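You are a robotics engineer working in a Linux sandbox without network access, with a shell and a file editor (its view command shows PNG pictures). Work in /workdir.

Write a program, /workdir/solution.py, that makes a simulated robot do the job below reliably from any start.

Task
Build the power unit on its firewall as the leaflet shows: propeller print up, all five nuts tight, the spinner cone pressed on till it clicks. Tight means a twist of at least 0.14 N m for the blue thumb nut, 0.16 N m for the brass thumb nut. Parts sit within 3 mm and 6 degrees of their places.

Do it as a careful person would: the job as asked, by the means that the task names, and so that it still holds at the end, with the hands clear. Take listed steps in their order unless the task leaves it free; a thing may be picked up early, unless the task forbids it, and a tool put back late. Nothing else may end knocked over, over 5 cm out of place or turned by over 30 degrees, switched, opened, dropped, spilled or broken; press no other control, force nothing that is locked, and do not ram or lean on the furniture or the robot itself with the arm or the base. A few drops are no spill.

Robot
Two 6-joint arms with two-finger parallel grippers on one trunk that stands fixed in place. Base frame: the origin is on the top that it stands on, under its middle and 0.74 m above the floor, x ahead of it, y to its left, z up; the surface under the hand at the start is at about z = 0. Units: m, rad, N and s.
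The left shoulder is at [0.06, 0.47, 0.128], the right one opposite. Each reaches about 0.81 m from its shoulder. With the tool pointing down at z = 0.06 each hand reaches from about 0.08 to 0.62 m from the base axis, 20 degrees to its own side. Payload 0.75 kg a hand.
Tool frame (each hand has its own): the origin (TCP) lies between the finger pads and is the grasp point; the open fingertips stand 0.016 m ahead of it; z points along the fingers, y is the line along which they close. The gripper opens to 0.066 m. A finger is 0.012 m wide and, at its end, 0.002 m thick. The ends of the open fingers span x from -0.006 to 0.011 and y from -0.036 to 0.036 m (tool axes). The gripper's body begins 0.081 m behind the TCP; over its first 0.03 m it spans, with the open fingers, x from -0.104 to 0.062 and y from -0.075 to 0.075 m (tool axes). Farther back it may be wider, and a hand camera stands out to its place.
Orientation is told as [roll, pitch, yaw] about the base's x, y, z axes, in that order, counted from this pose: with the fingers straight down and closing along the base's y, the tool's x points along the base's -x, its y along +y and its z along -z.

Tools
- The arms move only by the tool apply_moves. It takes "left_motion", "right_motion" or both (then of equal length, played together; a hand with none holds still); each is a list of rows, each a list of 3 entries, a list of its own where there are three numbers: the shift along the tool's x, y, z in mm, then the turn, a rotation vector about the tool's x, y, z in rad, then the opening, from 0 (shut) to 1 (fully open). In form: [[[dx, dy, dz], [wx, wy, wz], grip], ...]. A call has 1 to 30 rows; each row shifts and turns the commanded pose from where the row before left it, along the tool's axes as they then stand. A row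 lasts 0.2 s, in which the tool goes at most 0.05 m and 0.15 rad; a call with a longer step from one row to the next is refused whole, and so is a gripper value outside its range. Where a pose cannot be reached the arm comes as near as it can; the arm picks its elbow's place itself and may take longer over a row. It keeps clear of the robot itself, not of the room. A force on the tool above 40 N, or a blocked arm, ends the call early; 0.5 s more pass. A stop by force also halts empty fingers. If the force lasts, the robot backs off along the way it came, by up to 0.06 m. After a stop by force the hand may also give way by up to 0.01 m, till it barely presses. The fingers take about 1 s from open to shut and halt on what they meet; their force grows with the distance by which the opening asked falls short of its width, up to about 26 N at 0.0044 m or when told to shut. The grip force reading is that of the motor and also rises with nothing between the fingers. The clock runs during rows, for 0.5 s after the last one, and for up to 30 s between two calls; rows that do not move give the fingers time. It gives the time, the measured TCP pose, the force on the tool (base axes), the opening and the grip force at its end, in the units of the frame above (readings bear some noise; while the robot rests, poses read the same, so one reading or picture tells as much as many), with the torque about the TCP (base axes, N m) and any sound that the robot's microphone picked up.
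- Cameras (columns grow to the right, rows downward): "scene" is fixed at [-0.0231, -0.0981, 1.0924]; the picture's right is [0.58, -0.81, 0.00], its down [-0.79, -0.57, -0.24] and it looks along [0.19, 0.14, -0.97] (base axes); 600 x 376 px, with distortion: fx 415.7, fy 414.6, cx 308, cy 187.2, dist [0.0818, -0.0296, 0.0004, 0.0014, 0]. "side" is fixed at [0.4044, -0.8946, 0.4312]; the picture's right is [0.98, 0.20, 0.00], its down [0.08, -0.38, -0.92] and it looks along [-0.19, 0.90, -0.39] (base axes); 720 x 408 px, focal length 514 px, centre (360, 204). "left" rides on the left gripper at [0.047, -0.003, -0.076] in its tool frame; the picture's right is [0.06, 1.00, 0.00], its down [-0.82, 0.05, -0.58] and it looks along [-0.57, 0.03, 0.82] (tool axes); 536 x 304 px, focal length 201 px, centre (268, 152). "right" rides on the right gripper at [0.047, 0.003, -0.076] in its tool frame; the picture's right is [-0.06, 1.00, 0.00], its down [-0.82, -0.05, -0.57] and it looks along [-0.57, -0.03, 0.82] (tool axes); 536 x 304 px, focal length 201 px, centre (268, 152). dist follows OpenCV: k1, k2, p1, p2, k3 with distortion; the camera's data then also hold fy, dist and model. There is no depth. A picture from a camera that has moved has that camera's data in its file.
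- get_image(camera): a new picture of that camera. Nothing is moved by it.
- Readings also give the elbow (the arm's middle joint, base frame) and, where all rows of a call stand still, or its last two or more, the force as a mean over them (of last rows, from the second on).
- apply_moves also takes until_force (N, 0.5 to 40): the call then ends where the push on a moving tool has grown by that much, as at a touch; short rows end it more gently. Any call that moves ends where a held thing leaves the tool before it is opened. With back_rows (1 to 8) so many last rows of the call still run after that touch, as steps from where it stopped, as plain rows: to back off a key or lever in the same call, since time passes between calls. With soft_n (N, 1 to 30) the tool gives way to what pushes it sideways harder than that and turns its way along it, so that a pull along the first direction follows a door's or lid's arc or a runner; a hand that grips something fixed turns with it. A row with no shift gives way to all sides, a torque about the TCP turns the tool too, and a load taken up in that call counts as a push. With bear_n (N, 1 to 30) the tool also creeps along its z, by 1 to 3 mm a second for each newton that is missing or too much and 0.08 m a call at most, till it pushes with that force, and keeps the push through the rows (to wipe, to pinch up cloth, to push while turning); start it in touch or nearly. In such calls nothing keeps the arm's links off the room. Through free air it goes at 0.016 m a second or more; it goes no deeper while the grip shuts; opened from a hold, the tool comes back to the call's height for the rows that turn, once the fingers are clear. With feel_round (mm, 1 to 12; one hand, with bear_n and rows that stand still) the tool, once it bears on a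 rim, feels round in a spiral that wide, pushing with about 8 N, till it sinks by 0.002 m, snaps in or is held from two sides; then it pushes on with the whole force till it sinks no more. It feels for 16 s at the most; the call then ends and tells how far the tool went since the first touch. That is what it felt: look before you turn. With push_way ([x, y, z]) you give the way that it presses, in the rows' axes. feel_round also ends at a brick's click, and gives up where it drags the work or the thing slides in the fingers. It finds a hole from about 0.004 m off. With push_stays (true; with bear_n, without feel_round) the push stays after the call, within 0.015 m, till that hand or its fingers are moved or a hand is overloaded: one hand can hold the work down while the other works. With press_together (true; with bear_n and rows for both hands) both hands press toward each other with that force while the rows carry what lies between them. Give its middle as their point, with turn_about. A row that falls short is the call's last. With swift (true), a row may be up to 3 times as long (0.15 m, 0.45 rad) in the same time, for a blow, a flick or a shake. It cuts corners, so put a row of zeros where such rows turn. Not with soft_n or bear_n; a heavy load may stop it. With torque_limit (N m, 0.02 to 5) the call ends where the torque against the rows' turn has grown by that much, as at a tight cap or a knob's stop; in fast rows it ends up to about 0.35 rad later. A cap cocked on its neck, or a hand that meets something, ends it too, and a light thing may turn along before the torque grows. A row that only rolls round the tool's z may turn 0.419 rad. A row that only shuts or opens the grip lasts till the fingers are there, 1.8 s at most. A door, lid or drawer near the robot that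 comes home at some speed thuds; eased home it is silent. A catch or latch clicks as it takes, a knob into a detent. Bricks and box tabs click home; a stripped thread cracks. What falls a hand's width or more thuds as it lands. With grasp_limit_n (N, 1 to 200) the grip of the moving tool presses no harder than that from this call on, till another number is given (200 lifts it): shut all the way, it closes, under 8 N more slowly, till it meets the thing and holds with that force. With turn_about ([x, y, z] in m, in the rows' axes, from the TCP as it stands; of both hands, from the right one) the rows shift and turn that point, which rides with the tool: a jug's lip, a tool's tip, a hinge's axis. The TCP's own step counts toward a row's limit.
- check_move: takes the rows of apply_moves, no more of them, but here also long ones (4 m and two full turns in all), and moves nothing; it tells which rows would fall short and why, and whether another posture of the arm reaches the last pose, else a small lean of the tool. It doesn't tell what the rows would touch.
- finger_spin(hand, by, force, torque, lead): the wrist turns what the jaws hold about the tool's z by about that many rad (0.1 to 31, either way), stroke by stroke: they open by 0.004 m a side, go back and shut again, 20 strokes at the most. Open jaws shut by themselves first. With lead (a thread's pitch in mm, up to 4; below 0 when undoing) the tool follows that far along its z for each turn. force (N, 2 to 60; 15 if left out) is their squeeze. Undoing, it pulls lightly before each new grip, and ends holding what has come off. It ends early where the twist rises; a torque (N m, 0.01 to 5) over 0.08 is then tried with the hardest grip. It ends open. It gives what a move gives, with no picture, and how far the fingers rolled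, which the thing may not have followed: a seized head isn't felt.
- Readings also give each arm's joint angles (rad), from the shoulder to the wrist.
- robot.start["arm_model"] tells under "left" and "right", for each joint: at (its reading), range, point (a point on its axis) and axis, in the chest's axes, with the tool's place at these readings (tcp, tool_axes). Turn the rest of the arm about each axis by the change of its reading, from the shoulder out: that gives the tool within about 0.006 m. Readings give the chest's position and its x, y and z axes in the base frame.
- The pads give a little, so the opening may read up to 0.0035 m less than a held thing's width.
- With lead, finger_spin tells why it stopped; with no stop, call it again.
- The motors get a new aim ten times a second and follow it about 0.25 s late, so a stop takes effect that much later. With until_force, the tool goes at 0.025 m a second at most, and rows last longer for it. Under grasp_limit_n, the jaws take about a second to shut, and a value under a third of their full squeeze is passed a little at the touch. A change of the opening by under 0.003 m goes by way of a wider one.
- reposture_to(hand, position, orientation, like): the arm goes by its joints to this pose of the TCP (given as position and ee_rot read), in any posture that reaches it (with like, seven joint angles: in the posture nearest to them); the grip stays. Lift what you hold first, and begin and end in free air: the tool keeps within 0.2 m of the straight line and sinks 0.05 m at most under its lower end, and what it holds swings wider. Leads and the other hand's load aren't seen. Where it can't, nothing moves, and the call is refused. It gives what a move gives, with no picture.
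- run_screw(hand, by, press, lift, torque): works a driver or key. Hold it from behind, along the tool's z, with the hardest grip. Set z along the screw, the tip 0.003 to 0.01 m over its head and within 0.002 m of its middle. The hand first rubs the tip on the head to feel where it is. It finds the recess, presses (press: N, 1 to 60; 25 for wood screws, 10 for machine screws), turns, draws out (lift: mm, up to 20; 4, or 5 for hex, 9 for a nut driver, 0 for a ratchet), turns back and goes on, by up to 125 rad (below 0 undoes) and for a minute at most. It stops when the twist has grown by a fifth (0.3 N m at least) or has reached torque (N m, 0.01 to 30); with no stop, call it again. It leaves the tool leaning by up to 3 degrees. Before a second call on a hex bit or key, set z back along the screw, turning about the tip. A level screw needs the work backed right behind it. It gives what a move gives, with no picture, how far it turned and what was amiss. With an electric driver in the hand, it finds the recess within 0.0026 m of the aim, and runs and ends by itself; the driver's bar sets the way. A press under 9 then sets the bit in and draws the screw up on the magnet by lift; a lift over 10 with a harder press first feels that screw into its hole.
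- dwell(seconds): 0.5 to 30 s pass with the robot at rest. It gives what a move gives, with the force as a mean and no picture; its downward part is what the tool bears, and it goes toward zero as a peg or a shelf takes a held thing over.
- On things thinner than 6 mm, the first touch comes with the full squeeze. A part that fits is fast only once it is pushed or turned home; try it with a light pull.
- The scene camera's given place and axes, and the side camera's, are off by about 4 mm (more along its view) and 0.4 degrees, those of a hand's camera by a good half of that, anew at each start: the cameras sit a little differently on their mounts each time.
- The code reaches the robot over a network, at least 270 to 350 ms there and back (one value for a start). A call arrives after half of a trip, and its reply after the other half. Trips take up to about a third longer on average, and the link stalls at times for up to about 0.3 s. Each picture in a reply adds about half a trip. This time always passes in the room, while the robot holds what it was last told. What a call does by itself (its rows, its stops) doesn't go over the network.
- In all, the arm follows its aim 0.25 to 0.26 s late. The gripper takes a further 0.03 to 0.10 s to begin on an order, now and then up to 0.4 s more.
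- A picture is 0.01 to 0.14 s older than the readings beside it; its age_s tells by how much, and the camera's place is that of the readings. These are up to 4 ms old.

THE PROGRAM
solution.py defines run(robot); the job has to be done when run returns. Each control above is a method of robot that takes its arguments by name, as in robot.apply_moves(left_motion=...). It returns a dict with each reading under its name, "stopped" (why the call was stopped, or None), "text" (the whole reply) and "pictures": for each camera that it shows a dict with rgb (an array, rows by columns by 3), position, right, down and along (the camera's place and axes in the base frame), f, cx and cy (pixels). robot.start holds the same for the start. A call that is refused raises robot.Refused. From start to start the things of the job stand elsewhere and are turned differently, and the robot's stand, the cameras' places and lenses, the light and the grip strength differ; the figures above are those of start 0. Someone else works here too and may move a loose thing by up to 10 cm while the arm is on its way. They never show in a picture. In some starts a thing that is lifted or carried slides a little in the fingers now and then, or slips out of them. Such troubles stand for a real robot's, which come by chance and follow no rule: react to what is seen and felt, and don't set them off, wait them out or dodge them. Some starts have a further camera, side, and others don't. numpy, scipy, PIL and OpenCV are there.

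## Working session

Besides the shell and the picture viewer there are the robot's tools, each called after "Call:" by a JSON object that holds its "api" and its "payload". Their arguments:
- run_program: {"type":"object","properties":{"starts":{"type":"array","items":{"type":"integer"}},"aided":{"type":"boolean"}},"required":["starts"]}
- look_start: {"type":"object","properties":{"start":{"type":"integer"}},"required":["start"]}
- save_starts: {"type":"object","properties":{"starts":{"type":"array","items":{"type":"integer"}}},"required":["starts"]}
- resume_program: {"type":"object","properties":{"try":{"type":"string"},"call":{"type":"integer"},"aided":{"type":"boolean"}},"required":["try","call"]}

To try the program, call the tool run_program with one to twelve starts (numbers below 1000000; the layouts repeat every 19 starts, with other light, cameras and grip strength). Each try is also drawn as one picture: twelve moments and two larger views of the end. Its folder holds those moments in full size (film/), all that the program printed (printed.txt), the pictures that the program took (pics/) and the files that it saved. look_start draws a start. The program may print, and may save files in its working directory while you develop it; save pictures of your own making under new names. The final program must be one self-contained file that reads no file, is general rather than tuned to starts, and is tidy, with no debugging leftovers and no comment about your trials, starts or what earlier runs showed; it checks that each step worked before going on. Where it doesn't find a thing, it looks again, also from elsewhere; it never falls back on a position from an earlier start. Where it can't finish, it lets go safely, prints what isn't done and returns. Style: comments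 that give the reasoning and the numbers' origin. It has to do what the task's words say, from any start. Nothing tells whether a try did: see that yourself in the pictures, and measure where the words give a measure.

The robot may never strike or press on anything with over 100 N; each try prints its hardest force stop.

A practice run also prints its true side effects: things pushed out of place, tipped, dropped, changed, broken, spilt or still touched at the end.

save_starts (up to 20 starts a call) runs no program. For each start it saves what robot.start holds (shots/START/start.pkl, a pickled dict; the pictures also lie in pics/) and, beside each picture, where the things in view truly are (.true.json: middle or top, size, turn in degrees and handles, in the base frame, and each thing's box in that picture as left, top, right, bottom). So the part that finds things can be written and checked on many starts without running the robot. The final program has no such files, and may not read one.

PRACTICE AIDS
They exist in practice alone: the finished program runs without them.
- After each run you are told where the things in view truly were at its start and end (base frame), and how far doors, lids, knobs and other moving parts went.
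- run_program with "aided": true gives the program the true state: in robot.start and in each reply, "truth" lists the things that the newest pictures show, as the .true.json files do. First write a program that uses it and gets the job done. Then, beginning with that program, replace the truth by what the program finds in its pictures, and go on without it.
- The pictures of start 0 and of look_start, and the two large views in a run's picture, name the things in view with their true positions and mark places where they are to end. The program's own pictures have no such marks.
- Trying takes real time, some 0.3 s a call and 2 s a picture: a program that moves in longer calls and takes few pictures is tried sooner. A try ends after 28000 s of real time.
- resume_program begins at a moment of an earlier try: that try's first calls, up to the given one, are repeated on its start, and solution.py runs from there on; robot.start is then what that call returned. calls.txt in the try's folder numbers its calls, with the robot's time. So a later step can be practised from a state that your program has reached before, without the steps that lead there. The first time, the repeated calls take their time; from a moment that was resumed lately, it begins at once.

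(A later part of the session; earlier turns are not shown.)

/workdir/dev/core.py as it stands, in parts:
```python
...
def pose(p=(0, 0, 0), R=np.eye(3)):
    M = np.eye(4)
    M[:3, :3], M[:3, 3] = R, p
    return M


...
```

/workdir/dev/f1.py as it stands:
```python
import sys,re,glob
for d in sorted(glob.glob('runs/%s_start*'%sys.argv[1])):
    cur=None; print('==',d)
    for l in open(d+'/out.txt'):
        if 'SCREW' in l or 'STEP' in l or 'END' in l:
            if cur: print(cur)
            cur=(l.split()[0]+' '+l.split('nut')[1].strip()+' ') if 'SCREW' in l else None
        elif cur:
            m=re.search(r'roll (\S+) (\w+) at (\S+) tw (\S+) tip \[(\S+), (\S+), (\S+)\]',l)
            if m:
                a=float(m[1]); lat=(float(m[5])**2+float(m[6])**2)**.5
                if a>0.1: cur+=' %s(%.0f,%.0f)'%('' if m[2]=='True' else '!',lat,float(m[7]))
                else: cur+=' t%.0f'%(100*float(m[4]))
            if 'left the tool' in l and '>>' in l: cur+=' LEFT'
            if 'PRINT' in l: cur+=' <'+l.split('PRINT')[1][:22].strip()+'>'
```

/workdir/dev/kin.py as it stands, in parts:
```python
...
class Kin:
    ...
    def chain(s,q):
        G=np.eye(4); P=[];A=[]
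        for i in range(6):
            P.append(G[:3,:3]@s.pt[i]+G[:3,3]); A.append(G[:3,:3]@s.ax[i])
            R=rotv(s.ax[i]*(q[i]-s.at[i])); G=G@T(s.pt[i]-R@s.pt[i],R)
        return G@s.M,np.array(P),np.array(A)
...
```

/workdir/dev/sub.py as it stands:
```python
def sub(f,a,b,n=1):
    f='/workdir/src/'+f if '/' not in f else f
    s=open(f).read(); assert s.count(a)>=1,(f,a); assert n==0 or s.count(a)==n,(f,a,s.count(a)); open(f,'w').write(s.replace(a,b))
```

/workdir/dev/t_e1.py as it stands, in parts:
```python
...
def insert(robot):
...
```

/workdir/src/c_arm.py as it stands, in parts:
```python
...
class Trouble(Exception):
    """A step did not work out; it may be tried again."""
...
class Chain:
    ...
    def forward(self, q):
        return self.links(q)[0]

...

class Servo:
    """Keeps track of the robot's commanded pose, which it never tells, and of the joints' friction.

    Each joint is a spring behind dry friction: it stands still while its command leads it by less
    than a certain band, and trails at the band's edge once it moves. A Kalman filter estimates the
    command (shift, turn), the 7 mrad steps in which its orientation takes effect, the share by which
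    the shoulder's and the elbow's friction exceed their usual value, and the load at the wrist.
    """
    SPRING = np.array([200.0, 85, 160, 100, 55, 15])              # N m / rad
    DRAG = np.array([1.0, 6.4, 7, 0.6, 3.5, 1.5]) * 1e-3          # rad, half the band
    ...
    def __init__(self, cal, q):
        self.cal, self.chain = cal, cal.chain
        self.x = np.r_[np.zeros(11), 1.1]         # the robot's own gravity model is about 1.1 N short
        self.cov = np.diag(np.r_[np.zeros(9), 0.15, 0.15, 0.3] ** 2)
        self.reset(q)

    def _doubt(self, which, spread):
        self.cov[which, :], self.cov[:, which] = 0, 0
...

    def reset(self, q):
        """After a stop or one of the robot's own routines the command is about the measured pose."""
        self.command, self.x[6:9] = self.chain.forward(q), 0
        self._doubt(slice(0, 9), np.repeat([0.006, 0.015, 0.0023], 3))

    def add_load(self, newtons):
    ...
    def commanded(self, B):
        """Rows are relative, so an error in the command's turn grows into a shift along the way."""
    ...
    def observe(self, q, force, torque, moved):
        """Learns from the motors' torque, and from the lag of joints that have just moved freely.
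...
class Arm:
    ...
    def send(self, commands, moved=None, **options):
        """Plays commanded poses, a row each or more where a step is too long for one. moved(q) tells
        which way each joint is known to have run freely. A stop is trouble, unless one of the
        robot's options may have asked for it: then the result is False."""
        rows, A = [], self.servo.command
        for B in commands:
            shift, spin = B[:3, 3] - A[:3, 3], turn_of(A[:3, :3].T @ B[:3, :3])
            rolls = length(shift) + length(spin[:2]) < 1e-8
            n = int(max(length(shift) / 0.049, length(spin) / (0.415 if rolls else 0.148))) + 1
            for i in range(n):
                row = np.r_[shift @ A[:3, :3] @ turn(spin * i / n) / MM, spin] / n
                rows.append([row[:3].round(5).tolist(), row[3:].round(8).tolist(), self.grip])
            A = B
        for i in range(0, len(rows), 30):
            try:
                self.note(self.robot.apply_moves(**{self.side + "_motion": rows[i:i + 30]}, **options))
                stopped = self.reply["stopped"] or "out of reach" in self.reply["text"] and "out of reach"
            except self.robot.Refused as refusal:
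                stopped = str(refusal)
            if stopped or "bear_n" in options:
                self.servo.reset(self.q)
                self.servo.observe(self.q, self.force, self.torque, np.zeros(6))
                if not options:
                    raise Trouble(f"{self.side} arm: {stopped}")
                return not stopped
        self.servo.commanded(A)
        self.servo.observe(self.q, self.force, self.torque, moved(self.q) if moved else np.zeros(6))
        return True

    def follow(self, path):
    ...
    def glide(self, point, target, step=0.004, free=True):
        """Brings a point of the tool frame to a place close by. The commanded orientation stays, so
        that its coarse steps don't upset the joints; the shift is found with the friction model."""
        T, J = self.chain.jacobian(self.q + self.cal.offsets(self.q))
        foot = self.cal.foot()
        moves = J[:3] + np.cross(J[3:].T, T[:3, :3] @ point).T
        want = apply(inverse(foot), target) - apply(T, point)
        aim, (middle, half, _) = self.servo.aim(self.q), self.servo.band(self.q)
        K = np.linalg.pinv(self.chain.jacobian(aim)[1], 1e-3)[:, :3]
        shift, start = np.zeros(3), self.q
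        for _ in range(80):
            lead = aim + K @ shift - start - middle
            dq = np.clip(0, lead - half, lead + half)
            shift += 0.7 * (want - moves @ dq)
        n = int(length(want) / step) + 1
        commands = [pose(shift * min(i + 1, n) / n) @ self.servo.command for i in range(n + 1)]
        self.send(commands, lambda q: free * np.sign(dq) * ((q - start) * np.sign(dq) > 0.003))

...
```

```bash
cd /workdir && cat src/g_cell.py src/h_plan.py
```

```text
# ------------------------------------------------------------------------------------------------
# The work cell: both arms, what they have seen, and moves that keep clear of it.
# ------------------------------------------------------------------------------------------------
class Cell:
    STAND_GUESS = np.array([0.35, 0.01])     # in the base frame: the middle of the space that both arms reach
    # Left-hand poses (x, y, z, yaw, lean) in the base frame, mirrored for the right: high above every
    # part, and unlike enough for the calibration to tell the joints' offsets apart.
    CALIBRATION = [(0.30, 0.12, 0.22, -45, 0), (0.30, 0.10, 0.18, -90, 0), (0.30, 0.23, 0.19, -90, -12),
                   (0.36, 0.22, 0.19, 0, 15), (0.25, 0.22, 0.19, 0, 0), (0.27, 0.33, 0.25, -40, 0)]
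    PARKED = (0.26, 0.43, 0.22, -10, 0)

    def __init__(self, robot):
        self.robot = robot
        self.arms = [Arm(robot, side, self.STAND_GUESS) for side in ("left", "right")]
        self.parts = [Part(kind) for kind in KINDS for _ in range(kind.count)]
        self.fixed, self.visits = None, []
        self.working = None      # the arm that isn't parked
        self.perch = None        # the joints, in free air, from which its hand has gone down
        self.held = None         # the part in its fingers, and the part's pose in the tool frame

    @staticmethod
    def posture(arm, x, y, z, yaw, lean):
        mirror = 1 if arm.side == "left" else -1
        return arm.joints(hand_pose(apply(arm.cal.foot(), [x, mirror * y, z]), mirror * yaw * DEG, lean * DEG))

    def look(self, arm):
        """Takes a picture, which also refines the arm's calibration."""
        picture = self.robot.get_image(camera=arm.side)["pictures"][arm.side]
        q = arm.chain.solve(camera_pose(picture) @ inverse(arm.cal.mount), arm.q)
        C, cov = arm.cal.predict(q)
        view = View(picture, C)
        view.hide_fingers(arm.cal.tool(q), arm.opening)
        match = BoardMatch(view)
        found = match.fit(C, cov) if arm.cal.sightings else match.first_fit(C, cov)
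        if found:
            arm.cal.add(q, *found)
        view.tool = view.C @ inverse(arm.cal.eye())
        return view

    def calibrate(self):
        """Finds the stand, and each arm's errors. Gives the pictures taken once they were known."""
        views = []
        for arm in self.arms:
            arm.through([self.posture(arm, *self.PARKED)])
        for arm in self.arms:
            for _ in range(3):
                for place in self.CALIBRATION:
                    arm.through([self.posture(arm, *place)])
                    views += [self.look(arm)][:len(arm.cal.sightings) > 2]
                if len(arm.cal.sightings) >= 5:
                    break
            else:
                raise Trouble("the firewall stand and its board were not found")
            arm.through([self.posture(arm, *self.PARKED)])
        self.fixed = fixed_solids(self.arms)
        return views

    def solids(self, without=None):
        return np.vstack([self.fixed] + [ball_solids(part.balls) for part in self.parts if part is not without])

    def travel(self, arm, q, width=None):
        """Takes an arm to the joints q, opening its empty fingers to a width on the way. Only one arm
        works at a time; the other waits by its foot."""
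        if self.working not in (None, arm):
            self.park()
        self.working = arm
        part, H = self.held or (None, None)
        balls = hand_balls(max(arm.opening, width or 0), placed(H, part.kind.balls) if part else np.zeros((0, 4)))
        knots = route(arm, q, balls, np.vstack([self.solids(part), CLUTTER]))
        if width:
            arm.grip = min(width / OPEN, 1)
        self.perch = None
        arm.through(knots)
        self.perch = q

    def withdraw(self):
        """Takes the working hand straight up to the height from which it came down."""
        arm = self.working
        rise = 0 if self.perch is None else arm.cal.tool(self.perch)[2, 3] - arm.tool[2, 3]
        if rise > 0.003:
            arm.through(arm.straight(raised(arm.tool, rise), arm.q) or [self.perch], speed=0.5)

    def park(self):
        if self.working:
            self.travel(self.working, self.posture(self.working, *self.PARKED))
        self.working, self.perch = None, None

    def visit(self, point, distance, without=None, arms=None):
        """Takes a picture of a point, from a side that it hasn't been seen from if there is one.
        Gives a list of the one view, or of none."""
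        def cost(option):
            arm, (own, yaw, q) = option
            again = sum(max(1.3 - abs(wrap(yaw - side)), 0) for place, side in self.visits if length(place - point) < 0.02)
            return own + 2.5 * again + 0.6 * abs(q - arm.q) @ REACH_PER_JOINT + 0.7 * (arm is not self.working)

        solids = self.solids(without)
        options = [(arm, viewpoint) for arm in arms or self.arms for viewpoint in viewpoints(arm, point, solids, distance)]
        for arm, (_, yaw, q) in sorted(options, key=cost)[:3]:
            try:
                self.travel(arm, q, OPEN)
            except NoWay:
                continue
            self.visits = self.visits[-40:] + [(point, yaw)]
            return [self.look(arm)]
        return []

    def survey(self):
        """Looks over the whole table, each arm on its own side."""
        places = [(0.06, 0.44), (0.06, 0.26), (0.06, 0.08), (-0.12, 0.08), (-0.3, 0.08), (-0.3, 0.26), (-0.12, 0.26), (-0.12, 0.44)]
        return [view for arm, mirror in zip(self.arms, (1, -1)) for x, y in places
                for view in self.visit(np.array([x, mirror * y, BOARD_TOP]), 0.27, arms=[arm])]

    def refresh(self, views, near=None):
        """Finds missing parts in the views, and parts that have been moved to within 0.1 m of near."""
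        def free(point):
            solids = self.solids()
            solids[:len(self.fixed), 7] = 0
            return clearance(np.array([[*point[:2], floor_at(point) + 0.011, 0]]), solids[FLOORS:]) > 0.002

        def still_there(part):
            return sureness(fit_part(part.kind, part.pose, LOOSE, best_views(views, part.middle))) > SURE

        for kind in KINDS:
            loose = [part for part in self.parts if part.kind is kind and not part.fitted]
            if not loose or (near is None and all(part.pose is not None for part in loose)):
                continue
            places = [xy for xy in clue_places(kind, views) if free(xy)]
            places = [xy for xy, resident in zip(RESTS, (BACKPLATE, WASHER, PROPELLER))
                      if resident is kind and loose[0].pose is None] + places
            tried = 0
            for xy in places:
                missing = [part for part in loose if part.pose is None]
                seen = best_views(views, np.r_[xy, floor_at(xy) + kind.height / 2])
                if len(seen) < 2 or not (missing or near is not None and length(xy - near[:2]) < 0.1):
                    continue
                tried += 1
                if tried > (4 + 5 * kind.count if missing else 1 + kind.count // 2):
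                    break
                found = Part(kind, (fit := recognise(kind, xy, seen)).pose)
                if sureness(fit) > SURE and (free(found.middle) or floor_at(xy) == REST_TOP):
                    moved = [part for part in loose if part.pose is not None
                             and length(part.middle - found.middle) < 0.125 and not still_there(part)]
                    for part in (missing + sorted(moved, key=lambda part: length(part.middle - found.middle)))[:1]:
                        part.pose = found.pose

    def hunt(self, part, near=None, views=(), surveys=3):
        """Looks for a part: in the views at hand, about its last place, and then all over the table.
        Tells whether it was found."""
        def round_about():
            return [view for step in ring(0.09, 0, 5) for view in self.visit(np.r_[near[:2], BOARD_TOP] + step, 0.25)]

        def close_by():
            return [view for _ in range(2) for view in self.visit(np.r_[near[:2], BOARD_TOP], 0.27)]

        part.pose, views = None, list(views)
        for look_on in [list] + ([] if near is None else [close_by, round_about]) + [self.survey] * surveys:
            views += look_on()
            if views:
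                self.refresh(views)
            if part.pose is not None:
                return True
        return False

    def inspect(self, part):
        """Measures a loose part's pose from two sides, close by."""
        for _ in range(4):
            if part.pose is None and not self.hunt(part):
                raise Hopeless(f"a {part.kind.name} was not found")
            point, views = part.middle, []
            for count in (2, 1):
                views += [view for _ in range(count) for view in self.visit(point, 0.2, part)]
                fit = recognise(part.kind, point, views)
                if len(fit.shares) > 1 and np.sort(fit.shares)[-2:].mean() > SURE - 0.05:
                    part.pose = fit.pose
                    self.refresh(views, point)
                    return
            self.hunt(part, point, views, surveys=0)
        raise Trouble(f"a {part.kind.name} could not be seen well enough")


# ------------------------------------------------------------------------------------------------
# Planning a carry: which arm takes a part, from which side and at what lean, and where it goes.
# The hand always comes down and goes up straight, with its fingers closing along a level line.
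# ------------------------------------------------------------------------------------------------
# A tool pose in which the fingers take or leave a part, and the joints high above it.
Stance = namedtuple("Stance", "cost M high")
# hold: the tool in the part's frame; goal: the part's pose where it is left.
Carry = namedtuple("Carry", "cost arm hold pick put goal")
YAWS = np.arange(24) * 15 * DEG
LEANS = np.arange(-45, 61, 3.75) * DEG       # beyond these the hand's body would lie on the table
NUT_GRIP = np.array([0, 0, PINCH[2]])        # a nut that is to be turned sits on the last joint's axis


def spread(kind, leaving=False):
    """The opening with which the fingers come to a part, or leave it."""
    return min(kind.width + (0.012 if leaving else 0.018), OPEN)


def fingertips(kind, M):
    """How high the fingers' lowest points are above the floor when they hold a part."""
    tips = apply(M, np.vstack([finger_points(kind.width, side) for side in (1, -1)]))
    return (tips[:, 2] - floor_at(tips)).min()


def pinching(kind, P, yaw, lean):
    """The tool's pose that pinches a part, a little higher up if the fingertips would meet the floor."""
    M = hand_pose(apply(P, kind.pinch * EZ), yaw, lean) @ pose(-PINCH)
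    return raised(M, np.clip(min(0.002, kind.height / 4) - fingertips(kind, M), 0, 0.004))


def pin_top(kind):
    return STUD_TOP if kind in (SPACER, MOTOR, BLUE_NUT) else SHAFT_TOP


class Planner:
    """Plans for one part among all the others. With slack, the fingers may come so much too near to
    loose parts, and push them aside a little."""

    def __init__(self, cell, part, slack=0.0):
        self.arms, self.part, self.kind = cell.arms, part, part.kind
        self.solids = np.vstack([cell.fixed] + [ball_solids(other.balls - [0, 0, 0, 0 if other.fitted else slack])
                                                for other in cell.parts if other is not part])
        self.standing = self.solids[2:]      # all but the table and the board
        self.balls = [hand_balls(spread(part.kind, leaving)) for leaving in (False, True)]
        # A reversible part may stand on either end.
        self.ends = [part.pose] + [part.pose @ pose(self.kind.height * EZ, turn(np.pi * EX))] * self.kind.reversible

    def stance(self, arm, M, P, leaving, top=0.0):
        """None if the arm can't do M and the way up from it, till hand and part P are clear of top."""
        if not 0.17 < length(apply(M, WRIST) - arm.shoulder) < arm.span:
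            return None
        balls = placed(M, self.balls[leaving])
        if clearance(balls, self.solids) < -0.001:
            return None
        lowest = min((balls[:, 2] - balls[:, 3]).min(), apply(P, self.kind.points)[:, 2].min())
        rise = max(HIGH - lowest, top + 0.016 - P[2, 3], 0.02)
        q = arm.joints(M)
        high = None if q is None else arm.joints(raised(M, rise), q)
        if high is None:
            return None
        gap = min(clearance(balls + [0, 0, dz, 0], self.solids) for dz in (0.008, 0.03))
        gap = min(gap, arm_clearance(arm, q, self.balls[leaving][-1:], self.solids),
                  arm_clearance(arm, high, self.balls[leaving], self.solids))
        if gap < -0.0005:
            return None
        return Stance(0.5 * (strain(q) + strain(high)) + 250 * max(0.006 - gap, 0), M, high)

    def direct(self, goal, most_lean):
        """The best carry that takes an upright part to its goal on a pin, or None."""
        kind, P, best = self.kind, min(self.ends, key=tilt_of), None
        if tilt_of(P) > 3 * DEG:
            return None
        # The propeller's blades and the cone's slots leave two sides to hold them by.
        yaws = [0, np.pi] if kind.symmetry == 2 else YAWS
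        for lean in np.array([0, 6, -6, 12, -12, 18, -18, 24, -24, 30, -30, 36]) * DEG:
            leaning = 4 * abs(lean)
            if abs(lean) > most_lean or best and best.cost < leaning + 0.2:
                break
            for arm in self.arms:
                puts = [(yaw, self.stance(arm, pinching(kind, goal, bearing(goal[:3, 0]) + yaw, lean), goal, True, pin_top(kind)))
                        for yaw in yaws]
                puts = [(yaw, put) for yaw, put in puts if put]
                for yaw in yaws if puts else ():
                    pick = self.stance(arm, pinching(kind, P, bearing(P[:3, 0]) + yaw, lean), P, False)
                    for other, put in puts if pick else ():
                        cost = leaning + pick.cost + 1.5 * put.cost
                        if abs(wrap((other - yaw) * kind.symmetry)) < 1e-6 and (not best or cost < best.cost):
                            best = Carry(cost, arm, inverse(P) @ pick.M, pick, put, goal @ pose(R=turn((other - yaw) * EZ)))
        return best

    def over_nut(self):
        """The arm and the stance for turning a nut on its thread: upright if at all possible."""
        P = self.part.pose
        for lean in np.array([0, 2, 4, 7]) * DEG:
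            options = [(arm, self.stance(arm, hand_pose(apply(P, self.kind.pinch * EZ), yaw, lean) @ pose(-NUT_GRIP), P, True))
                       for arm in self.arms for yaw in YAWS]
            if any(stance for _, stance in options):
                return min((option for option in options if option[1]), key=lambda option: option[1].cost)
        raise Hopeless(f"no hand can stand over a {self.kind.name}")

    def spots(self, arm, taker):
        """Level places with room round them, the handiest for both arms first."""
        radius, places = min(self.kind.radius, 0.06), []
        for xy in np.mgrid[-0.3:0.13:0.025, -0.45:0.46:0.025].reshape(2, -1).T:
            floors = floor_at(np.r_[xy, 0] + ring(radius + 0.012, 0, 8))
            far = np.array([length(xy - hand.shoulder[:2]) for hand in (arm, taker)])
            if np.ptp(floors) == 0 and floors[0] <= BOARD_TOP and far.max() < 0.66:
                gap = clearance(np.array([[*xy, floors[0] + z, radius] for z in (0.01, 0.07)]), self.standing)
                if gap > 0.012:
                    awkward = (np.maximum(far - [0.5, 0.48], 0) + np.maximum(0.27 - far, 0)).sum()
                    places.append((15 * awkward + 40 * max(0.045 - gap, 0) + length(xy - self.part.middle[:2]), *xy, floors[0]))
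        return [np.array(place[1:]) for place in sorted(places)[:30:3]]

    def picks(self, arm):
        """For each tilt that the part would have under an upright hand: the best way to take it."""
        best = {}
        for P in self.ends:
            axis = P[:3, 2]
            for yaw in YAWS + bearing(axis if tilt_of(P) % np.pi > 0.02 else P[:3, 0]):
                askew = abs(axis @ heading(yaw + np.pi / 2))
                along_blades = self.kind is not PROPELLER or abs(P[:3, 0] @ heading(yaw)) > 0.98
                for lean in LEANS[::2] if askew < 0.17 and along_blades else ():
                    pick = self.stance(arm, pinching(self.kind, P, yaw, lean), P, False)
                    key = round(wrap(lean + np.arctan2(axis @ heading(yaw), axis[2])) / (7.5 * DEG))
                    if pick and (cost := pick.cost + 1.5 * abs(lean) + 8 * askew) < best.get(key, [np.inf])[0]:
                        best[key] = cost, arm, pick, inverse(P) @ pick.M
        return list(best.values())

    def aside(self, goal, picks=None):
        """The best carry that stands the part upright on a free spot, from where the arm that is best
        placed for the goal can take it. If it can't be turned that far, it is left lying there."""
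        kind, options = self.kind, []
        taker = min(self.arms, key=lambda arm: length(goal[:3, 3] - arm.shoulder))
        # It falls upright while its pinched point is over its foot; half of that angle is used.
        tolerance = 0.55 * np.arctan2(length(kind.points[kind.points[:, 2] < 0.001, :2]).max(), max(kind.pinch, kind.radius / 2))
        for cost, arm, pick, hold in picks or sum(map(self.picks, self.arms), []):
            for lean in LEANS:
                tilt = tilt_of(hand_pose(np.zeros(3), 0, lean) @ inverse(hold))
                rest = min([0, *kind.resting], key=lambda rest: abs(tilt - rest * DEG))
                off = abs(tilt - rest * DEG)
                if off < (8 * DEG if rest else tolerance):
                    options.append((cost + 1.5 * abs(lean) + 2 * off / tolerance + rest / 12 + 0.5 * (arm is not taker),
                                    arm, pick, hold, lean))
        spots = {arm: self.spots(arm, taker) or self.spots(arm, arm) for arm in self.arms}
        best, refused = None, set()
        for cost, arm, pick, hold, lean in sorted(options, key=lambda option: option[0])[:200]:
            if best and best.cost < cost + 0.6:
                break
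            before = best
            for rank, spot in enumerate(() if (arm, lean) in refused else spots[arm]):
                for yaw in YAWS[::2]:
                    P = on_floor(kind, spot, hand_pose(spot, yaw, lean)[:3, :3] @ hold[:3, :3].T, spot[2])
                    # Fingers that reach below a thin part's foot meet the floor first.
                    P = raised(P, max(0.0008 - fingertips(kind, P @ hold), 0))
                    put = self.stance(arm, P @ hold, P, True)
                    if (put and (not best or cost + put.cost + 0.1 * rank < best.cost)
                            and clearance(placed(P, kind.balls), self.standing) > 0.008):
                        best = Carry(cost + put.cost + 0.1 * rank, arm, hold, pick, put, P)
                if best is not before and rank >= 1:
                    break
            if best is None and abs(lean) > 30 * DEG:
                refused.add((arm, lean))
        return best
```

```bash
cd /workdir && cat dev/t_dbg.py dev/t_job.py dev/mk.py dev/sub.py dev/lv.py dev/f5.py dev/g4.py; ls dev
```

```text
import pickle,time,os,sys,traceback
LOG=[]
go=run
START=int(os.getcwd().split('start')[-1]) if 'start' in os.getcwd() else -1
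OUT=open('out.txt','w',buffering=1) if START>=0 else sys.stdout
SPY=[None]
def P(*a): print('%d %.0f %.0f'%(SPY[0].n,SPY[0].t,time.process_time()),*a,file=OUT)
class Spy:
    def __init__(s,r): s.r=r; s.start=r.start; s.Refused=r.Refused; s.n=0; s.t=0; s.truth=r.start.get('truth'); SPY[0]=s; s.last=None
    def __getattr__(s,n):
        def f(**k):
            o=getattr(s.r,n)(**k); s.n+=1; s.t=o.get('t',s.t); s.last=o
            LOG.append((n,k,{a:b for a,b in o.items() if a not in('pictures','truth')}))
            if o.get('truth'): s.truth=o['truth']
            b=brief(o).split('|',1)
            if n!='get_image' and len(b)>1: P('   >>',b[1][:260])
            return o
        return f
def brief(r):
    return ' | '.join(l for l in r['text'].split('\n') if not l.startswith(('left_','right_','chest','left joints','right joints'))).replace('; the commanded pose is now the measured one','')
TAG=['']; SAID=[]; _print=print
def print(*a,**k):
    if k: return _print(*a,**k)
    SAID.append(' '.join(map(str,a))[:90]); P('PRINT',*a)
_look=Cell.look
def look(self,arm):
    k=len(arm.cal.sightings); pred=arm.cal.camera(arm.q)[0]
    view=_look(self,arm); d=difference(view.C,pred); pic=self.robot.last['pictures'][arm.side]
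    if len(arm.cal.sightings)==k or abs(d[:3]).max()>0.001: P('   look',arm.side,len(arm.cal.sightings)>k,(d[:3]/MM).round(1),(d[3:]/DEG).round(2))
    pic=dict(pic); pic['png']=cv2.imencode('.png',pic.pop('rgb'))[1]
    LOG.append(('view',arm.side,dict(pic=pic,C=view.C,tool=view.tool,opening=arm.opening,tag=TAG[0] or sys._getframe(1).f_code.co_name,n=self.robot.n,truth=self.robot.last.get('truth'),ok=len(arm.cal.sightings)>k)))
    view.n=self.robot.n
    return view
Cell.look=look
def truths(robot,name,truth=None):
    st=[t for t in robot.start['truth'] if 'stand' in t['name']][0]
    return [(np.array(t['centre'])-np.r_[st['centre'][:2],0],t) for t in (truth or robot.start['truth']) if name in t['name']]
def run(robot):
    robot=Spy(robot); np.set_printoptions(suppress=True,linewidth=200)
    try: go(robot)
    except Exception: P(traceback.format_exc()); print('CRASH')
    finally: P('END'); _print(*SAID[-3:],'| t %.0f'%robot.t,sep=' ; '); pickle.dump((robot.start,LOG),open('log.pkl','wb'))
NAME={SPACER:'spacer',MOTOR:'electric',BLUE_NUT:'blue',BACKPLATE:'backplate',PROPELLER:'wooden',WASHER:'washer',BRASS_NUT:'brass',CONE:'cone'}
def r1(x,n=1): return np.round(x,n).tolist()
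def versus(kind,Pz):
    R=SPY[0]
    if Pz is None: return 'None'
    m=apply(Pz,kind.middle[:3,3]); s='at %s tilt %.1f'%(r1(m/MM),tilt_of(Pz)/DEG)+(' yaw %.1f'%(bearing(Pz[:3,0])/DEG) if kind.symmetry else '')
    if not R.start.get('truth'): return s
    c=truths(R,NAME[kind],R.truth)
    if not c: return s+' (no truth)'
    q,t=min(c,key=lambda c:length(c[0]-m))
    return s+' ERR %s true tilt %d'%(r1((m-q)/MM),t['tilt'])+(' dyaw %.1f'%(wrap(bearing(Pz[:3,0])-t['yaw']*DEG,2*np.pi/kind.symmetry)/DEG) if kind.symmetry else '')
def wrapm(cls,name,before=None,after=None):
    f=getattr(cls,name)
    def g(self,*a,**k):
        if before: before(self,*a,**k)
        o=f(self,*a,**k)
        if after: after(self,o,*a,**k)
        return o
    setattr(cls,name,g)
FITS=[]
_fit=fit_part
def fit_part(kind,prior,cov,views,*a,**k):
    o=_fit(kind,prior,cov,views,*a,**k); who=sys._getframe(1).f_code.co_name
    if who in('take','gauge','on_pin'):
        P('     fit',who,r1(o.shares,2),'merit %.0f'%o.merit,'d',r1(difference(o.pose,prior)[:3]/MM),r1(difference(o.pose,prior)[3:]/DEG))
        LOG.append(('fit',who,dict(kind=kind.name,prior=prior,cov=cov,n=[v.n for v in views],pose=o.pose,shares=o.shares)))
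    return o
lean=lambda M: np.arccos(-M[2,2])/DEG
AIM=[None]
wrapm(Cell,'inspect',lambda s,p:P('INSPECT',p.kind.name),lambda s,o,p:P('  inspected',versus(p.kind,p.pose)))
wrapm(Cell,'hunt',lambda s,p,*a,**k:P('  HUNT',p.kind.name,a[:1],k),lambda s,o,p,*a,**k:P('  hunted',o,versus(p.kind,p.pose)))
wrapm(Cell,'survey',lambda s:P('SURVEY',[p.kind.name for p in s.parts if p.pose is None][:3]))
wrapm(Job,'plan',None,lambda s,o,*a:P('  plan','direct' if o[1] else 'ASIDE',o[0].arm.side,'cost %.1f lean %.0f/%.0f'%(o[0].cost,lean(o[0].pick.M),lean(o[0].put.M)),'goal',r1(o[0].goal[:3,3]/MM),'tilt %.0f'%(tilt_of(o[0].goal)/DEG),'q',r1(o[0].put.high,2)))
wrapm(Job,'take',None,lambda s,o,p,c:P('  taken opening',c.arm.opening,'pinch',r1(apply(s.cell.held[1],p.kind.pinch*EZ)/MM)))
wrapm(Job,'gauge',None,lambda s,o:P('  gauged',versus(s.cell.held[0].kind,s.cell.working.tool@o),'bias',r1((o[:3,3]-s.cell.held[1][:3,3])/MM)))
wrapm(Job,'press_home',None,lambda s,o,k,f,g:P('  pressed',o,r1((apply(s.cell.working.tool,f)-g[:3,3])/MM)))
wrapm(Job,'on_pin',None,lambda s,o,p:P('  on_pin',versus(p.kind,o if o is not None else p.pose),'' if o is not None else 'NOT SEEN'))
wrapm(Job,'spin_down',lambda s,n,st:P('SCREW',n.kind.name,r1(n.pose[:3,3]/MM)))
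wrapm(Job,'recover',lambda s,g:P('  RECOVER',s.cell.working and s.cell.working.opening))
wrapm(Job,'put_down',None,lambda s,o,c:P('  put down'))
wrapm(Job,'do',lambda s,st:P('STEP',st.kind.name),lambda s,o,st:[P('   state',p.kind.name,versus(p.kind,p.pose)) for p in s.cell.parts if p.kind is PROPELLER and p.fitted])
def _g(s,o,point,target,*a,**k):
    AIM[0]=point,target; P('     glide to z %.1f off'%(target[2]/MM),r1((apply(s.tool,point)-target)/MM),'F',r1(s.force))
wrapm(Arm,'glide',None,_g)
wrapm(Arm,'bear',None,lambda s,o,n,w,**k:P('     bear',n,'%.1f'%(w/MM),'off',r1((apply(s.tool,AIM[0][0])-AIM[0][1])/MM),'F',r1(s.force)))
def _r(s,o,a,*b,**k):
    if a>0: P('     roll %.2f'%a,o,'at %.2f tw %.3f'%(s.rolled,s.twist),'tip',r1((apply(s.tool,NUT_GRIP)-AIM[0][1])/MM),'F',r1(s.force),s.opening)
wrapm(Arm,'roll',None,_r)
import sys,glob
parts=sorted(glob.glob('/workdir/src/*.py'))
txt=''.join(open(p).read() for p in parts)
open('/workdir/dev/core.py','w').write(txt)
if len(sys.argv)>1: txt+=''.join(open(a).read() for a in sys.argv[1:])
open('/workdir/solution.py','w').write(txt.rstrip()+'\n')
def sub(f,a,b,n=1):
    f='/workdir/src/'+f if '/' not in f else f
    s=open(f).read(); assert s.count(a)>=1,(f,a); assert n==0 or s.count(a)==n,(f,a,s.count(a)); open(f,'w').write(s.replace(a,b))
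import sys; sys.path.insert(0,'/workdir/dev'); sys.path.insert(0,'/workdir')
from core import *
from mont import mont
import pickle
np.set_printoptions(precision=2,suppress=True,linewidth=220)
def views(run):
    st,LOG=pickle.load(open('/workdir/runs/'+run+'/log.pkl','rb'))
    out=[]
    for n,k,o in LOG:
        if n=='view':
            if 'png' in o['pic']: o['pic']['rgb']=cv2.imdecode(o['pic']['png'],1)
            v=View(o['pic'],o['C']); v.hide_fingers(o['tool'],o['opening']); v.truth=o.get('truth'); v.ok=o.get('ok'); v.__dict__.update(tag=o.get('tag',''),side=k,tool=o['tool'],opening=o['opening'],n=o.get('n'),other=o.get('other')); out.append(v)
    return st,out
def bgr(v): return np.ascontiguousarray(v.rgb[...,::-1].astype(np.uint8))
def crop(v,p,half,size=240,gain=1):
    uv=v.project(np.array(p,float)); s=size/(2*half*v.f/max(((np.array(p)-v.C[:3,3])@v.C[:3,2]),0.02))
    A=np.array([[s,0,size/2-s*uv[0]],[0,s,size/2-s*uv[1]]])
    im=cv2.warpAffine(np.clip(bgr(v)*float(gain),0,255).astype(np.uint8),A,(size,size),flags=cv2.INTER_CUBIC)
    return im,A
def truths(st,name):
    s=[t for t in st['truth'] if 'stand' in t['name']][0]
    return [(np.array(t['centre'])-np.r_[s['centre'][:2],0],t) for t in st['truth'] if name in t['name']]
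def ortho(v,T,a,b,c,ra,rb,s,step,gain=1.2,flip=False):
    A,B=np.meshgrid(np.arange(ra[0],ra[1],1/s),np.arange(rb[0],rb[1],1/s))
    if flip: B=B[::-1]
    P=np.zeros(A.shape+(3,)); P[...,a]=A*MM; P[...,b]=B*MM; P[...,3-a-b]=c*MM
    uv=v.project(apply(T,P)).astype(np.float32)
    im=np.clip(cv2.remap(v.rgb,uv,None,cv2.INTER_CUBIC)[...,::-1]*gain,0,255).astype(np.uint8).copy(); o=im.copy()
    for x in range(int(np.ceil(ra[0]/step))*step,ra[1],step):
        cv2.line(o,(int((x-ra[0])*s),0),(int((x-ra[0])*s),2000),(255,0,255) if x==0 else (0,200,0),1)
        for i in (im,o): cv2.putText(i,str(x),(int((x-ra[0])*s)+2,12),0,0.4,(255,0,0))
    for x in range(int(np.ceil(rb[0]/step))*step,rb[1],step):
        y=int((x-rb[0])*s); y=im.shape[0]-1-y if flip else y
        cv2.line(o,(0,y),(2000,y),(255,0,255) if x==0 else (0,200,0),1)
        for i in (im,o): cv2.putText(i,str(x),(2,y-2),0,0.4,(255,0,0))
    return cv2.addWeighted(im,0.6,o,0.4,0)
def side(v,p,*a,**k):
    return ortho(v,pose(p,turn((bearing(p-v.C[:3,3])-np.pi/2)*EZ)),0,2,0,*a,flip=True,**k)

import glob
def runs(p): return sorted(r.split('/')[-1] for r in glob.glob('/workdir/runs/'+p+'*'))
def seen(st,v,name):
    s=[t for t in st['truth'] if 'stand' in t['name']][0]
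    return [(np.array(t['centre'])-np.r_[s['centre'][:2],0],t) for t in v.truth if name in t['name']]
def cell_for(st):
    class R: start=st
    c=Cell(R); s=[t for t in st['truth'] if 'stand' in t['name']][0]['centre']
    for a in c.arms: a.cal.x[6:8]=-np.array(s[:2])
    c.fixed=fixed_solids(c.arms); return c
ALL=lambda: runs('013')+runs('014')
NAME={SPACER:'spacer',MOTOR:'electric',BLUE_NUT:'blue',BACKPLATE:'backplate',PROPELLER:'wooden',WASHER:'washer',BRASS_NUT:'brass',CONE:'cone'}
KN={v:k for k,v in NAME.items()}
def overlay(v,kind,P,half=None,size=200,text=''):
    im,A=crop(v,apply(P,kind.middle[:3,3]),half or max(kind.radius,kind.height/2)*1.6,size)
    for piece,pts,uv,n in outline(kind,P,v):
        for p in (uv@A[:,:2].T+A[:,2]): cv2.circle(im,(int(p[0]*16),int(p[1]*16)),12,(0,255,0) if piece.face==0 else (255,0,255),-1,cv2.LINE_AA,4)
    cv2.putText(im,text,(2,12),0,0.4,(0,0,255)); return im
def closeups(st,V,kind):
    for i,v in enumerate(V[:-1]):
        if NAME[kind] in v.tag and v.tag.endswith('0') and V[i+1].tag.endswith('1'):
            c=seen(st,V[i+1],NAME[kind])
            if c: yield [v,V[i+1]],min(c,key=lambda c:length(v.project(c[0])-[268,90])+length(V[i+1].project(c[0])-[268,90]))
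from lv import *
import glob,re,sys
for d in sorted(glob.glob('runs/%s_start*'%sys.argv[1])):
    st,L=pickle.load(open(d+'/log.pkl','rb'))
    if d.endswith('76'):
        for t in st['truth']: print(t)
    s0=[t for t in st['truth'] if 'stand' in t['name']][0]; last=None; out=[]
    for l in L:
        if l[0]=='view' and l[2]['truth']:
            for t in l[2]['truth']:
                if 'stand' in t['name']:
                    v=(*np.round((np.array(t['centre'])-s0['centre'])[:2]*1000).astype(int).tolist(),round(t['yaw']-s0['yaw']))
                    if v!=last: out.append('%d:%s'%(l[2]['n'],v))
                    last=v
    print(d[-2:],*out)
from g1 import *
# in-hand errors in the tool frame: prior / normal fit / slid fit
for kindname in sys.argv[1:]:
  kind=KIND[kindname.replace('_',' ')]; R=[]
  for run in runs('015'):
    st,V=views(run); F=[o for k,o in fits(run) if k=='gauge' and o['kind']==kind.name]; V={v.n:v for v in V}
    for a,b in zip(F[::2],F[1::2]):
        v=V[a['n'][0]]; m=lambda P:apply(P,kind.middle[:3,3])
        q,t=min(seen(st,v,NAME[kind]),key=lambda c:length(c[0]-m(a['prior'])))
        e=[(m(P)-q)@v.tool[:3,:3]/MM for P in (a['prior'],a['pose'],b['pose'])]
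        R.append(np.r_[e[0],e[1],e[2]])
        if abs(e[0]).max()>1.6 or kind.count==1: print(run[-2:],v.n,'lean %2.0f'%(np.arccos(-v.tool[2,2])/DEG),*[x.round(1) for x in e],a['shares'],b['shares'],'tilt',t['tilt'],'%.0f %.0f'%(tilt_of(a['prior'])/DEG,tilt_of(b['pose'])/DEG))
  R=np.array(R); print(kind.name,len(R),'median',np.median(R,0),'mad',1.5*np.median(abs(R-np.median(R,0)),0))
__pycache__
a1.py
a10.py
a11.py
a12.py
a2.py
a3.py
a4.py
a5.py
a6.py
a7.py
a8.py
a9.py
b1.py
b2.py
b3.py
b4.py
b5.py
c1.py
c2.py
c3.py
c4.py
c5.py
c6.py
c7.py
c8.py
c9.py
core.py
d1.py
d2.py
d3.py
d4.py
d5.py
d6.py
d7.py
d8.py
dry.py
e1.py
e2.py
e3.py
e4.py
f1.py
f2.py
f3.py
f4.py
f5.py
f6.py
fake.py
g1.py
g2.py
g3.py
g4.py
kin.py
lv.py
mk.py
sub.py
t_base.py
t_col.py
t_dbg.py
t_e1.py
t_e2.py
t_e3.py
t_e4.py
t_e5.py
t_e6.py
t_job.py
t_survey.py
trk.py
```

```bash
cd /workdir && cp -r src src_015 && cat > /tmp/e1.py <<'EOF'
import sys; sys.path.insert(0,'/workdir/dev')
from sub import sub
sub('c_arm.py','''            if stopped or "bear_n" in options:
                self.servo.reset(self.q)
                self.servo.observe(self.q, self.force, self.torque, np.zeros(6))
                if not options:
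                    raise Trouble(f"{self.side} arm: {stopped}")
                return not stopped
        self.servo.commanded(A)
        self.servo.observe(self.q, self.force, self.torque, moved(self.q) if moved else np.zeros(6))
        return True
''','''            if "bear_n" in options:
                self.servo.reset(self.q, 0.006)
                self.servo.observe(self.q, SHOWN * self.force, SHOWN * self.torque, np.zeros(6))
                return not stopped
            if stopped:
                self.servo.reset(self.q, 0.003)
                if not options:
                    raise Trouble(f"{self.side} arm: {stopped}")
                return False
        self.servo.commanded(A)
        if moved:
            self.servo.observe(self.q, self.force, self.torque, moved(self.q))
        return True
''')
sub('c_arm.py','''    def reset(self, q):
        """After a stop or one of the robot's own routines the command is about the measured pose."""
        self.command, self.x[6:9] = self.chain.forward(q), 0
        self._doubt(slice(0, 9), np.repeat([0.006, 0.015, 0.0023], 3))
''','''    def reset(self, q, spread):
        """After a stop or one of the robot's own routines the command is about the measured pose."""
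        self.command, self.x[6:9] = self.chain.forward(q), 0
        self._doubt(slice(0, 9), np.repeat([spread, 2.5 * spread, 0.0023], 3))
''')
sub('c_arm.py','''        self.reset(q)

    def _doubt''','''        self.reset(q, 0.006)

    def _doubt''')
sub('c_arm.py','''self.send(commands, lambda q: free * np.sign(dq) * ((q - start) * np.sign(dq) > 0.003))''',
'''self.send(commands, (lambda q: np.sign(dq) * ((q - start) * np.sign(dq) > 0.003)) if free else None)''')
sub('c_arm.py','''class Servo:
''','''# The force reading shows a push from outside in full, but only about this share of the joints' friction.
SHOWN = 0.35


class Servo:
''')
EOF
python3 /tmp/e1.py && cat dev/g3.py && timeout 300 python3 dev/f1.py 015 | head -60
```

```text
from lv import *
import glob
rows=[]
for d in sorted(glob.glob('runs/015_start*')):
    st,L=pickle.load(open(d+'/log.pkl','rb')); c=cell_for(st)
    C=[l for l in L if l[0]=='apply_moves']
    for i,(n,k,o) in enumerate(C[:-4]):
        if 'bear_n' in k or o['stopped']:
            side='left' if 'left_motion' in k else 'right'; arm=c.arms[side=='right']; ch=arm.chain
            nx=C[i+1:i+4]
            if any('bear_n' in c[1] or 'torque_limit' in c[1] or side+'_motion' not in c[1] or c[2]['stopped'] for c in nx) or len(nx[2][1][side+'_motion'])<4: continue
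            def cmd(o,key='_force'):
                M=read_pose(o,side); q=ch.solve(M,np.array(o[side+'_joint angles'])[Chain.MOVING]); _,pts,ax=ch.links(q)
                F=np.array(o.get(side+key,o[side+'_force'])); T=np.array(o[side+'_torque'])
                lead=-np.r_[(ax[:3]*np.cross(pts[4]-pts[:3],F)).sum(1),ax[3:]@T]/Servo.SPRING
                return ch.forward(q+lead),M,q,lead
            c0,M0,q,_=cmd(o); cm=cmd(o,'_mean force')[0]; c3,M3,q3,lead=cmd(nx[2][2]); _,M2,q2,_=cmd(nx[1][2])
            step=np.eye(4)
            for x in nx:
                for r in x[1][side+'_motion']: step=step@pose(np.array(r[0])*MM,turn(r[1]))
            before=c3@inverse(step)
            mid=ch.forward(q+arm.servo.band(q)[0])
            r=nx[0][1][side+'_motion'][0]
            rows.append((k.get('bear_n',0),q[2],difference(c0,M0)[2]/MM,difference(cm,M0)[2]/MM,difference(before,M0)[2]/MM,difference(mid,M0)[2]/MM,(M0[:3,:3]@r[0])[2],(M2[2,3]-M0[2,3])/MM,len(k[side+'_motion']),*difference(before,M0)[:2]/MM,*difference(before,M0)[3:]*1e3))
rows=np.array(rows); np.save('/tmp/g3.npy',rows)
print('elbow, by-last, by-mean, inferred, middle, dz commanded, dz moved,rows, inferred x y, rot')
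for n in np.unique(rows[:,0]):
    r=rows[rows[:,0]==n]; print(n,len(r),r.mean(0)[1:],'\n     ',r.std(0)[1:])
r=rows[rows[:,0]>0]
for cols in ([2],[3],[2,3],[0],[0,1],[2,1]):
    A=np.c_[r[:,cols],np.ones(len(r))]; w=np.linalg.lstsq(A,r[:,4],rcond=None)[0]; print(cols,w,np.std(A@w-r[:,4]))
== runs/015_start76
340 [-37.2, -37.2, 68.0]  (1,1) (1,0) (0,-0) (1,-0) (1,-1) (1,-2) !(3,-2) t19 t22 t22 t23 t19 t21 t22 t26
401 [37.2, -37.2, 68.0]  (4,5) (2,2) (1,2) (1,2) (1,1) (2,1) !(1,-0) t1 t13 t4 LEFT <right arm: stopped in>
452 [37.2, -37.2, 63.1]  !(1,2) (1,1) t17 t15 t20 t14 t13 t12 t15 t19 LEFT !(14,2) t21 t24 t26 t30
488 [37.2, 37.2, 68.0]  (3,-4) (1,-3) (1,-3) (1,-4) (1,-4) (1,-3) (0,-3) !(2,-2) (1,-2) t14 t14 t20 t18 t18 t21 t14 t20 (0,-1) !(7,0) (6,-2) t13 t13 t21 t20 t19 t19 t22 t11 !(16,-4) t23 t29
577 [-37.2, 37.2, 68.0]  (1,1) (0,1) (0,0) (1,-2) (1,-2) (2,-2) !(3,-2) t14 t21 t28 <a blue nut is stiff b>
630 [-37.2, 37.2, 65.6]  !(1,0) (1,0) t10 t18 t26 t25 t28 <a blue nut is stiff b>
654 [-37.2, 37.2, 65.5]  !(1,-1) (0,-1) t13 t17 t19 t26 t17 t13 t21 t19
801 [0.0, 0.0, 129.0]  (2,2) (1,-1) (1,-2) (2,-1) (1,-1) (1,-3) !(2,-7) t18 t20 t25 t28
== runs/015_start77
288 [37.2, -37.2, 68.0]  (2,4) (0,0) (1,-4) (1,1) <the fingers don't hol>
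321 [37.2, -37.2, 65.2]  (1,3) (1,-0) (1,-5) !(1,-6) (2,-3) t16 t16 t17 t2 t9 t14 t17 t16 LEFT !(16,2) <the fingers don't hol>
366 [37.2, -37.2, 63.0]  !(5,-1) !(17,-6) <the fingers don't hol>
386 [37.2, -37.2, 63.0]  LEFT !(7,6) (2,12) <the fingers don't hol> <Stopped: a blue nut c> <Not done: blue nut, b>
== runs/015_start80
== runs/015_start81
350 [-37.2, -37.2, 68.0]  (1,0) (1,1) (1,0) (1,0) (1,-1) (1,-1) !(1,-2) t21 t23 t16 t13 t14 t10 t7 t18
407 [37.2, -37.2, 68.0]  (1,-0) (1,-0) (0,0) (1,-1) (0,-2) (0,-2) !(2,-3) t23 t25 t24 t17 t17 t13 t6 t18
464 [-37.2, 37.2, 68.0]  (0,-0) (1,-1) (1,-1) (1,-1) (1,-1) (1,-2) !(0,-3) t5 t8 LEFT <right arm: stopped in>
516 [-37.2, 37.2, 63.1]  <the fingers don't hol>
528 [-37.2, 37.2, 63.1]  <the fingers don't hol>
539 [-37.2, 37.2, 63.1]  !(0,-2) (0,-2) t16 t20 t21 t16 t20 t15 t23 t20
566 [37.2, 37.2, 67.5]  (2,3) (2,2) (2,0) (1,0) (2,-1) (1,-2) !(1,-3) t24 t24 t7 t3 t8 LEFT <right arm: stopped in>
618 [37.2, 37.2, 63.0]  !(1,-3) (0,-2) t18 t20 t26 t21 t11 t11 t19 t22
741 [0.0, 0.0, 128.8]  (0,-1) (0,-2) (0,0) (0,-1) (0,-4) (0,-6) !(9,-6) t21 t21 t18 t27 t32
== runs/015_start82
357 [-37.2, -37.2, 68.0]  (1,0) (1,-0) (1,-1) (1,-2) (1,-3) (1,-4) !(3,-4) t14 t19 t20 t17 t16 t11 t14 t20 LEFT !(13,-4) t13 t15 t12 t13 t20 t20 t21 t18 LEFT !(11,-3) <the fingers don't hol>
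430 [-37.2, -37.2, 63.0]  <the fingers don't hol>
442 [-37.2, -37.2, 63.0]  <the fingers don't hol>
453 [-37.2, -37.2, 63.0]  <the fingers don't hol> <Stopped: a blue nut c> <Not done: blue nut, b>
== runs/015_start85
335 [-37.2, -37.2, 68.0]  (1,0) (1,0) (1,-1) (1,-1) (1,-2) (1,-2) !(1,-2) t12 t17 t20 t22 t18 t16 t23 t22
393 [37.2, -37.2, 67.1]  (1,3) (1,1) (1,1) (2,1) (1,0) (1,-0) !(1,-0) t10 t3 t0 t4 t4 t5 t10 t9 !(4,0) <the fingers don't hol>
453 [37.2, -37.2, 63.0]  <the fingers don't hol>
465 [37.2, -37.2, 63.0]  !(2,-0) (2,3) t18 t14 t15 t19 t22 t26 t26 t23 <a blue nut is stiff b>
492 [37.2, -37.2, 66.7]  !(2,0) (1,-1) t24 t29 <a blue nut is stiff b> <Stopped: a blue nut c> <Not done: blue nut, b>
== runs/015_start86
323 [37.2, -37.2, 68.0]  (0,5) (2,4) (1,3) (1,-0) (0,-1) (1,1) !(2,-0) t15 t17 t24 t24 t22 t21 t21 t20
380 [-37.2, -37.2, 68.0]  (1,2) (1,-0) (1,-2) (1,-2) (1,-3) (1,-3) !(1,-4) t16 t14 t15 t21 t17 t24 t24 t24
438 [37.2, 37.2, 68.0]  (1,2) (1,2) (0,-0) (0,-0) (0,-2) (0,-2) !(0,-3) t14 t21 t23 t23 t23 t22 t20 t19
499 [-37.2, 37.2, 68.0]  (0,1) (0,1) (1,0) (1,-0) (0,-1) (1,-2) !(0,-2) t18 t22 t23 t23 t24 t21 t20 t15
651 [0.0, 0.0, 129.0]  (0,-0) (1,-1) (0,-2) (1,-5) (0,-5) (1,-6) !(1,-7) t26 t24 t23 t32
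== runs/015_start88
450 [-37.2, -37.2, 68.0]  (1,0) (1,0) (1,-0) (1,-0) (1,-1) (1,-1) !(2,-2) t22 t27 t26 t18 t21 t19 t14 t14
508 [37.2, -37.2, 67.5]  (0,-0) (0,-0) (1,-2) (0,-1) (0,-2) (0,-2) !(2,-3) t13 t15 t21 t11 t9 t1 t7 t12 !(3,0) t20 t13 t14 t22 t30
575 [-37.2, 37.2, 68.0]  (1,4) (0,3) (1,3) (0,2) (1,2) (1,0) (1,-0) LEFT !(4,2) (5,2) <the fingers don't hol>
626 [-37.2, 37.2, 63.0]  !(3,-0) (2,-0) t24 t25 t28
653 [37.2, 37.2, 68.0]  (2,-3) (2,-3) (2,2) (3,0) (2,0) (2,-3) !(2,-4) t13 LEFT <right arm: stopped in>
701 [37.2, 37.2, 63.0]  !(4,2) (3,-2) t10 t12 t20 t21 t31
848 [0.0, 0.0, 126.7]  (3,0) (1,-0) (0,-2) (1,-3) (1,-4) (1,-5) !(0,-5) t33
== runs/015_start89
394 [37.2, -37.2, 68.0]  (0,1) (1,3) (1,1) (0,-1) (0,-2) (1,0) (1,0) !(0,-2) t15 t20 t18 t20 t23 t13 t15 t12
456 [-37.2, -37.2, 68.0]  LEFT !(1,7) <the fingers don't hol>
472 [-37.2, -37.2, 67.4]  (1,0) (1,1) (1,0) (0,-1) (1,-2) (1,-1) LEFT !(11,-2) t10 t12 t4 t4 t9 t10 LEFT <left arm: stopped in>
526 [-37.2, -37.2, 63.0]  <the fingers don't hol>
537 [-37.2, -37.2, 63.0]  !(3,-2) (2,-2) t15 t0 t6 t14 t11 t18 t21 t18 !(9,-2) t16 t18 t17 t17 t12 t14 t22 t18 (4,5) LEFT !(10,7) (13,4) <the fingers don't hol> <Stopped: a blue nut c> <Not done: blue nut, b>
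== runs/015_start90
303 [-37.2, -37.2, 68.0]  (0,-0) (0,-1) (0,-1) (0,-2) (0,-2) (0,-3) !(0,-3) t18 t19 t12 t9 t12 t15 t17 t22 (4,-3) !(1,-3) (1,-3) t18 t20 t27
374 [37.2, -37.2, 68.0]  (1,2) (1,1) (1,-1) (0,-1) (0,-0) (0,-2) (1,-2) !(0,-2) t15 t9 t12 t16 t22 t17 t25 t22
439 [37.2, 37.2, 68.0]  (0,1) (0,-1) (1,-1) (0,-3) (2,-7) (1,-7) (0,-7) !(1,-3) t12 t16 t15 t16 t11 t13 t14 t19 (3,-3) !(3,0) (2,-2) t20 t17 t12 t19 t30
```

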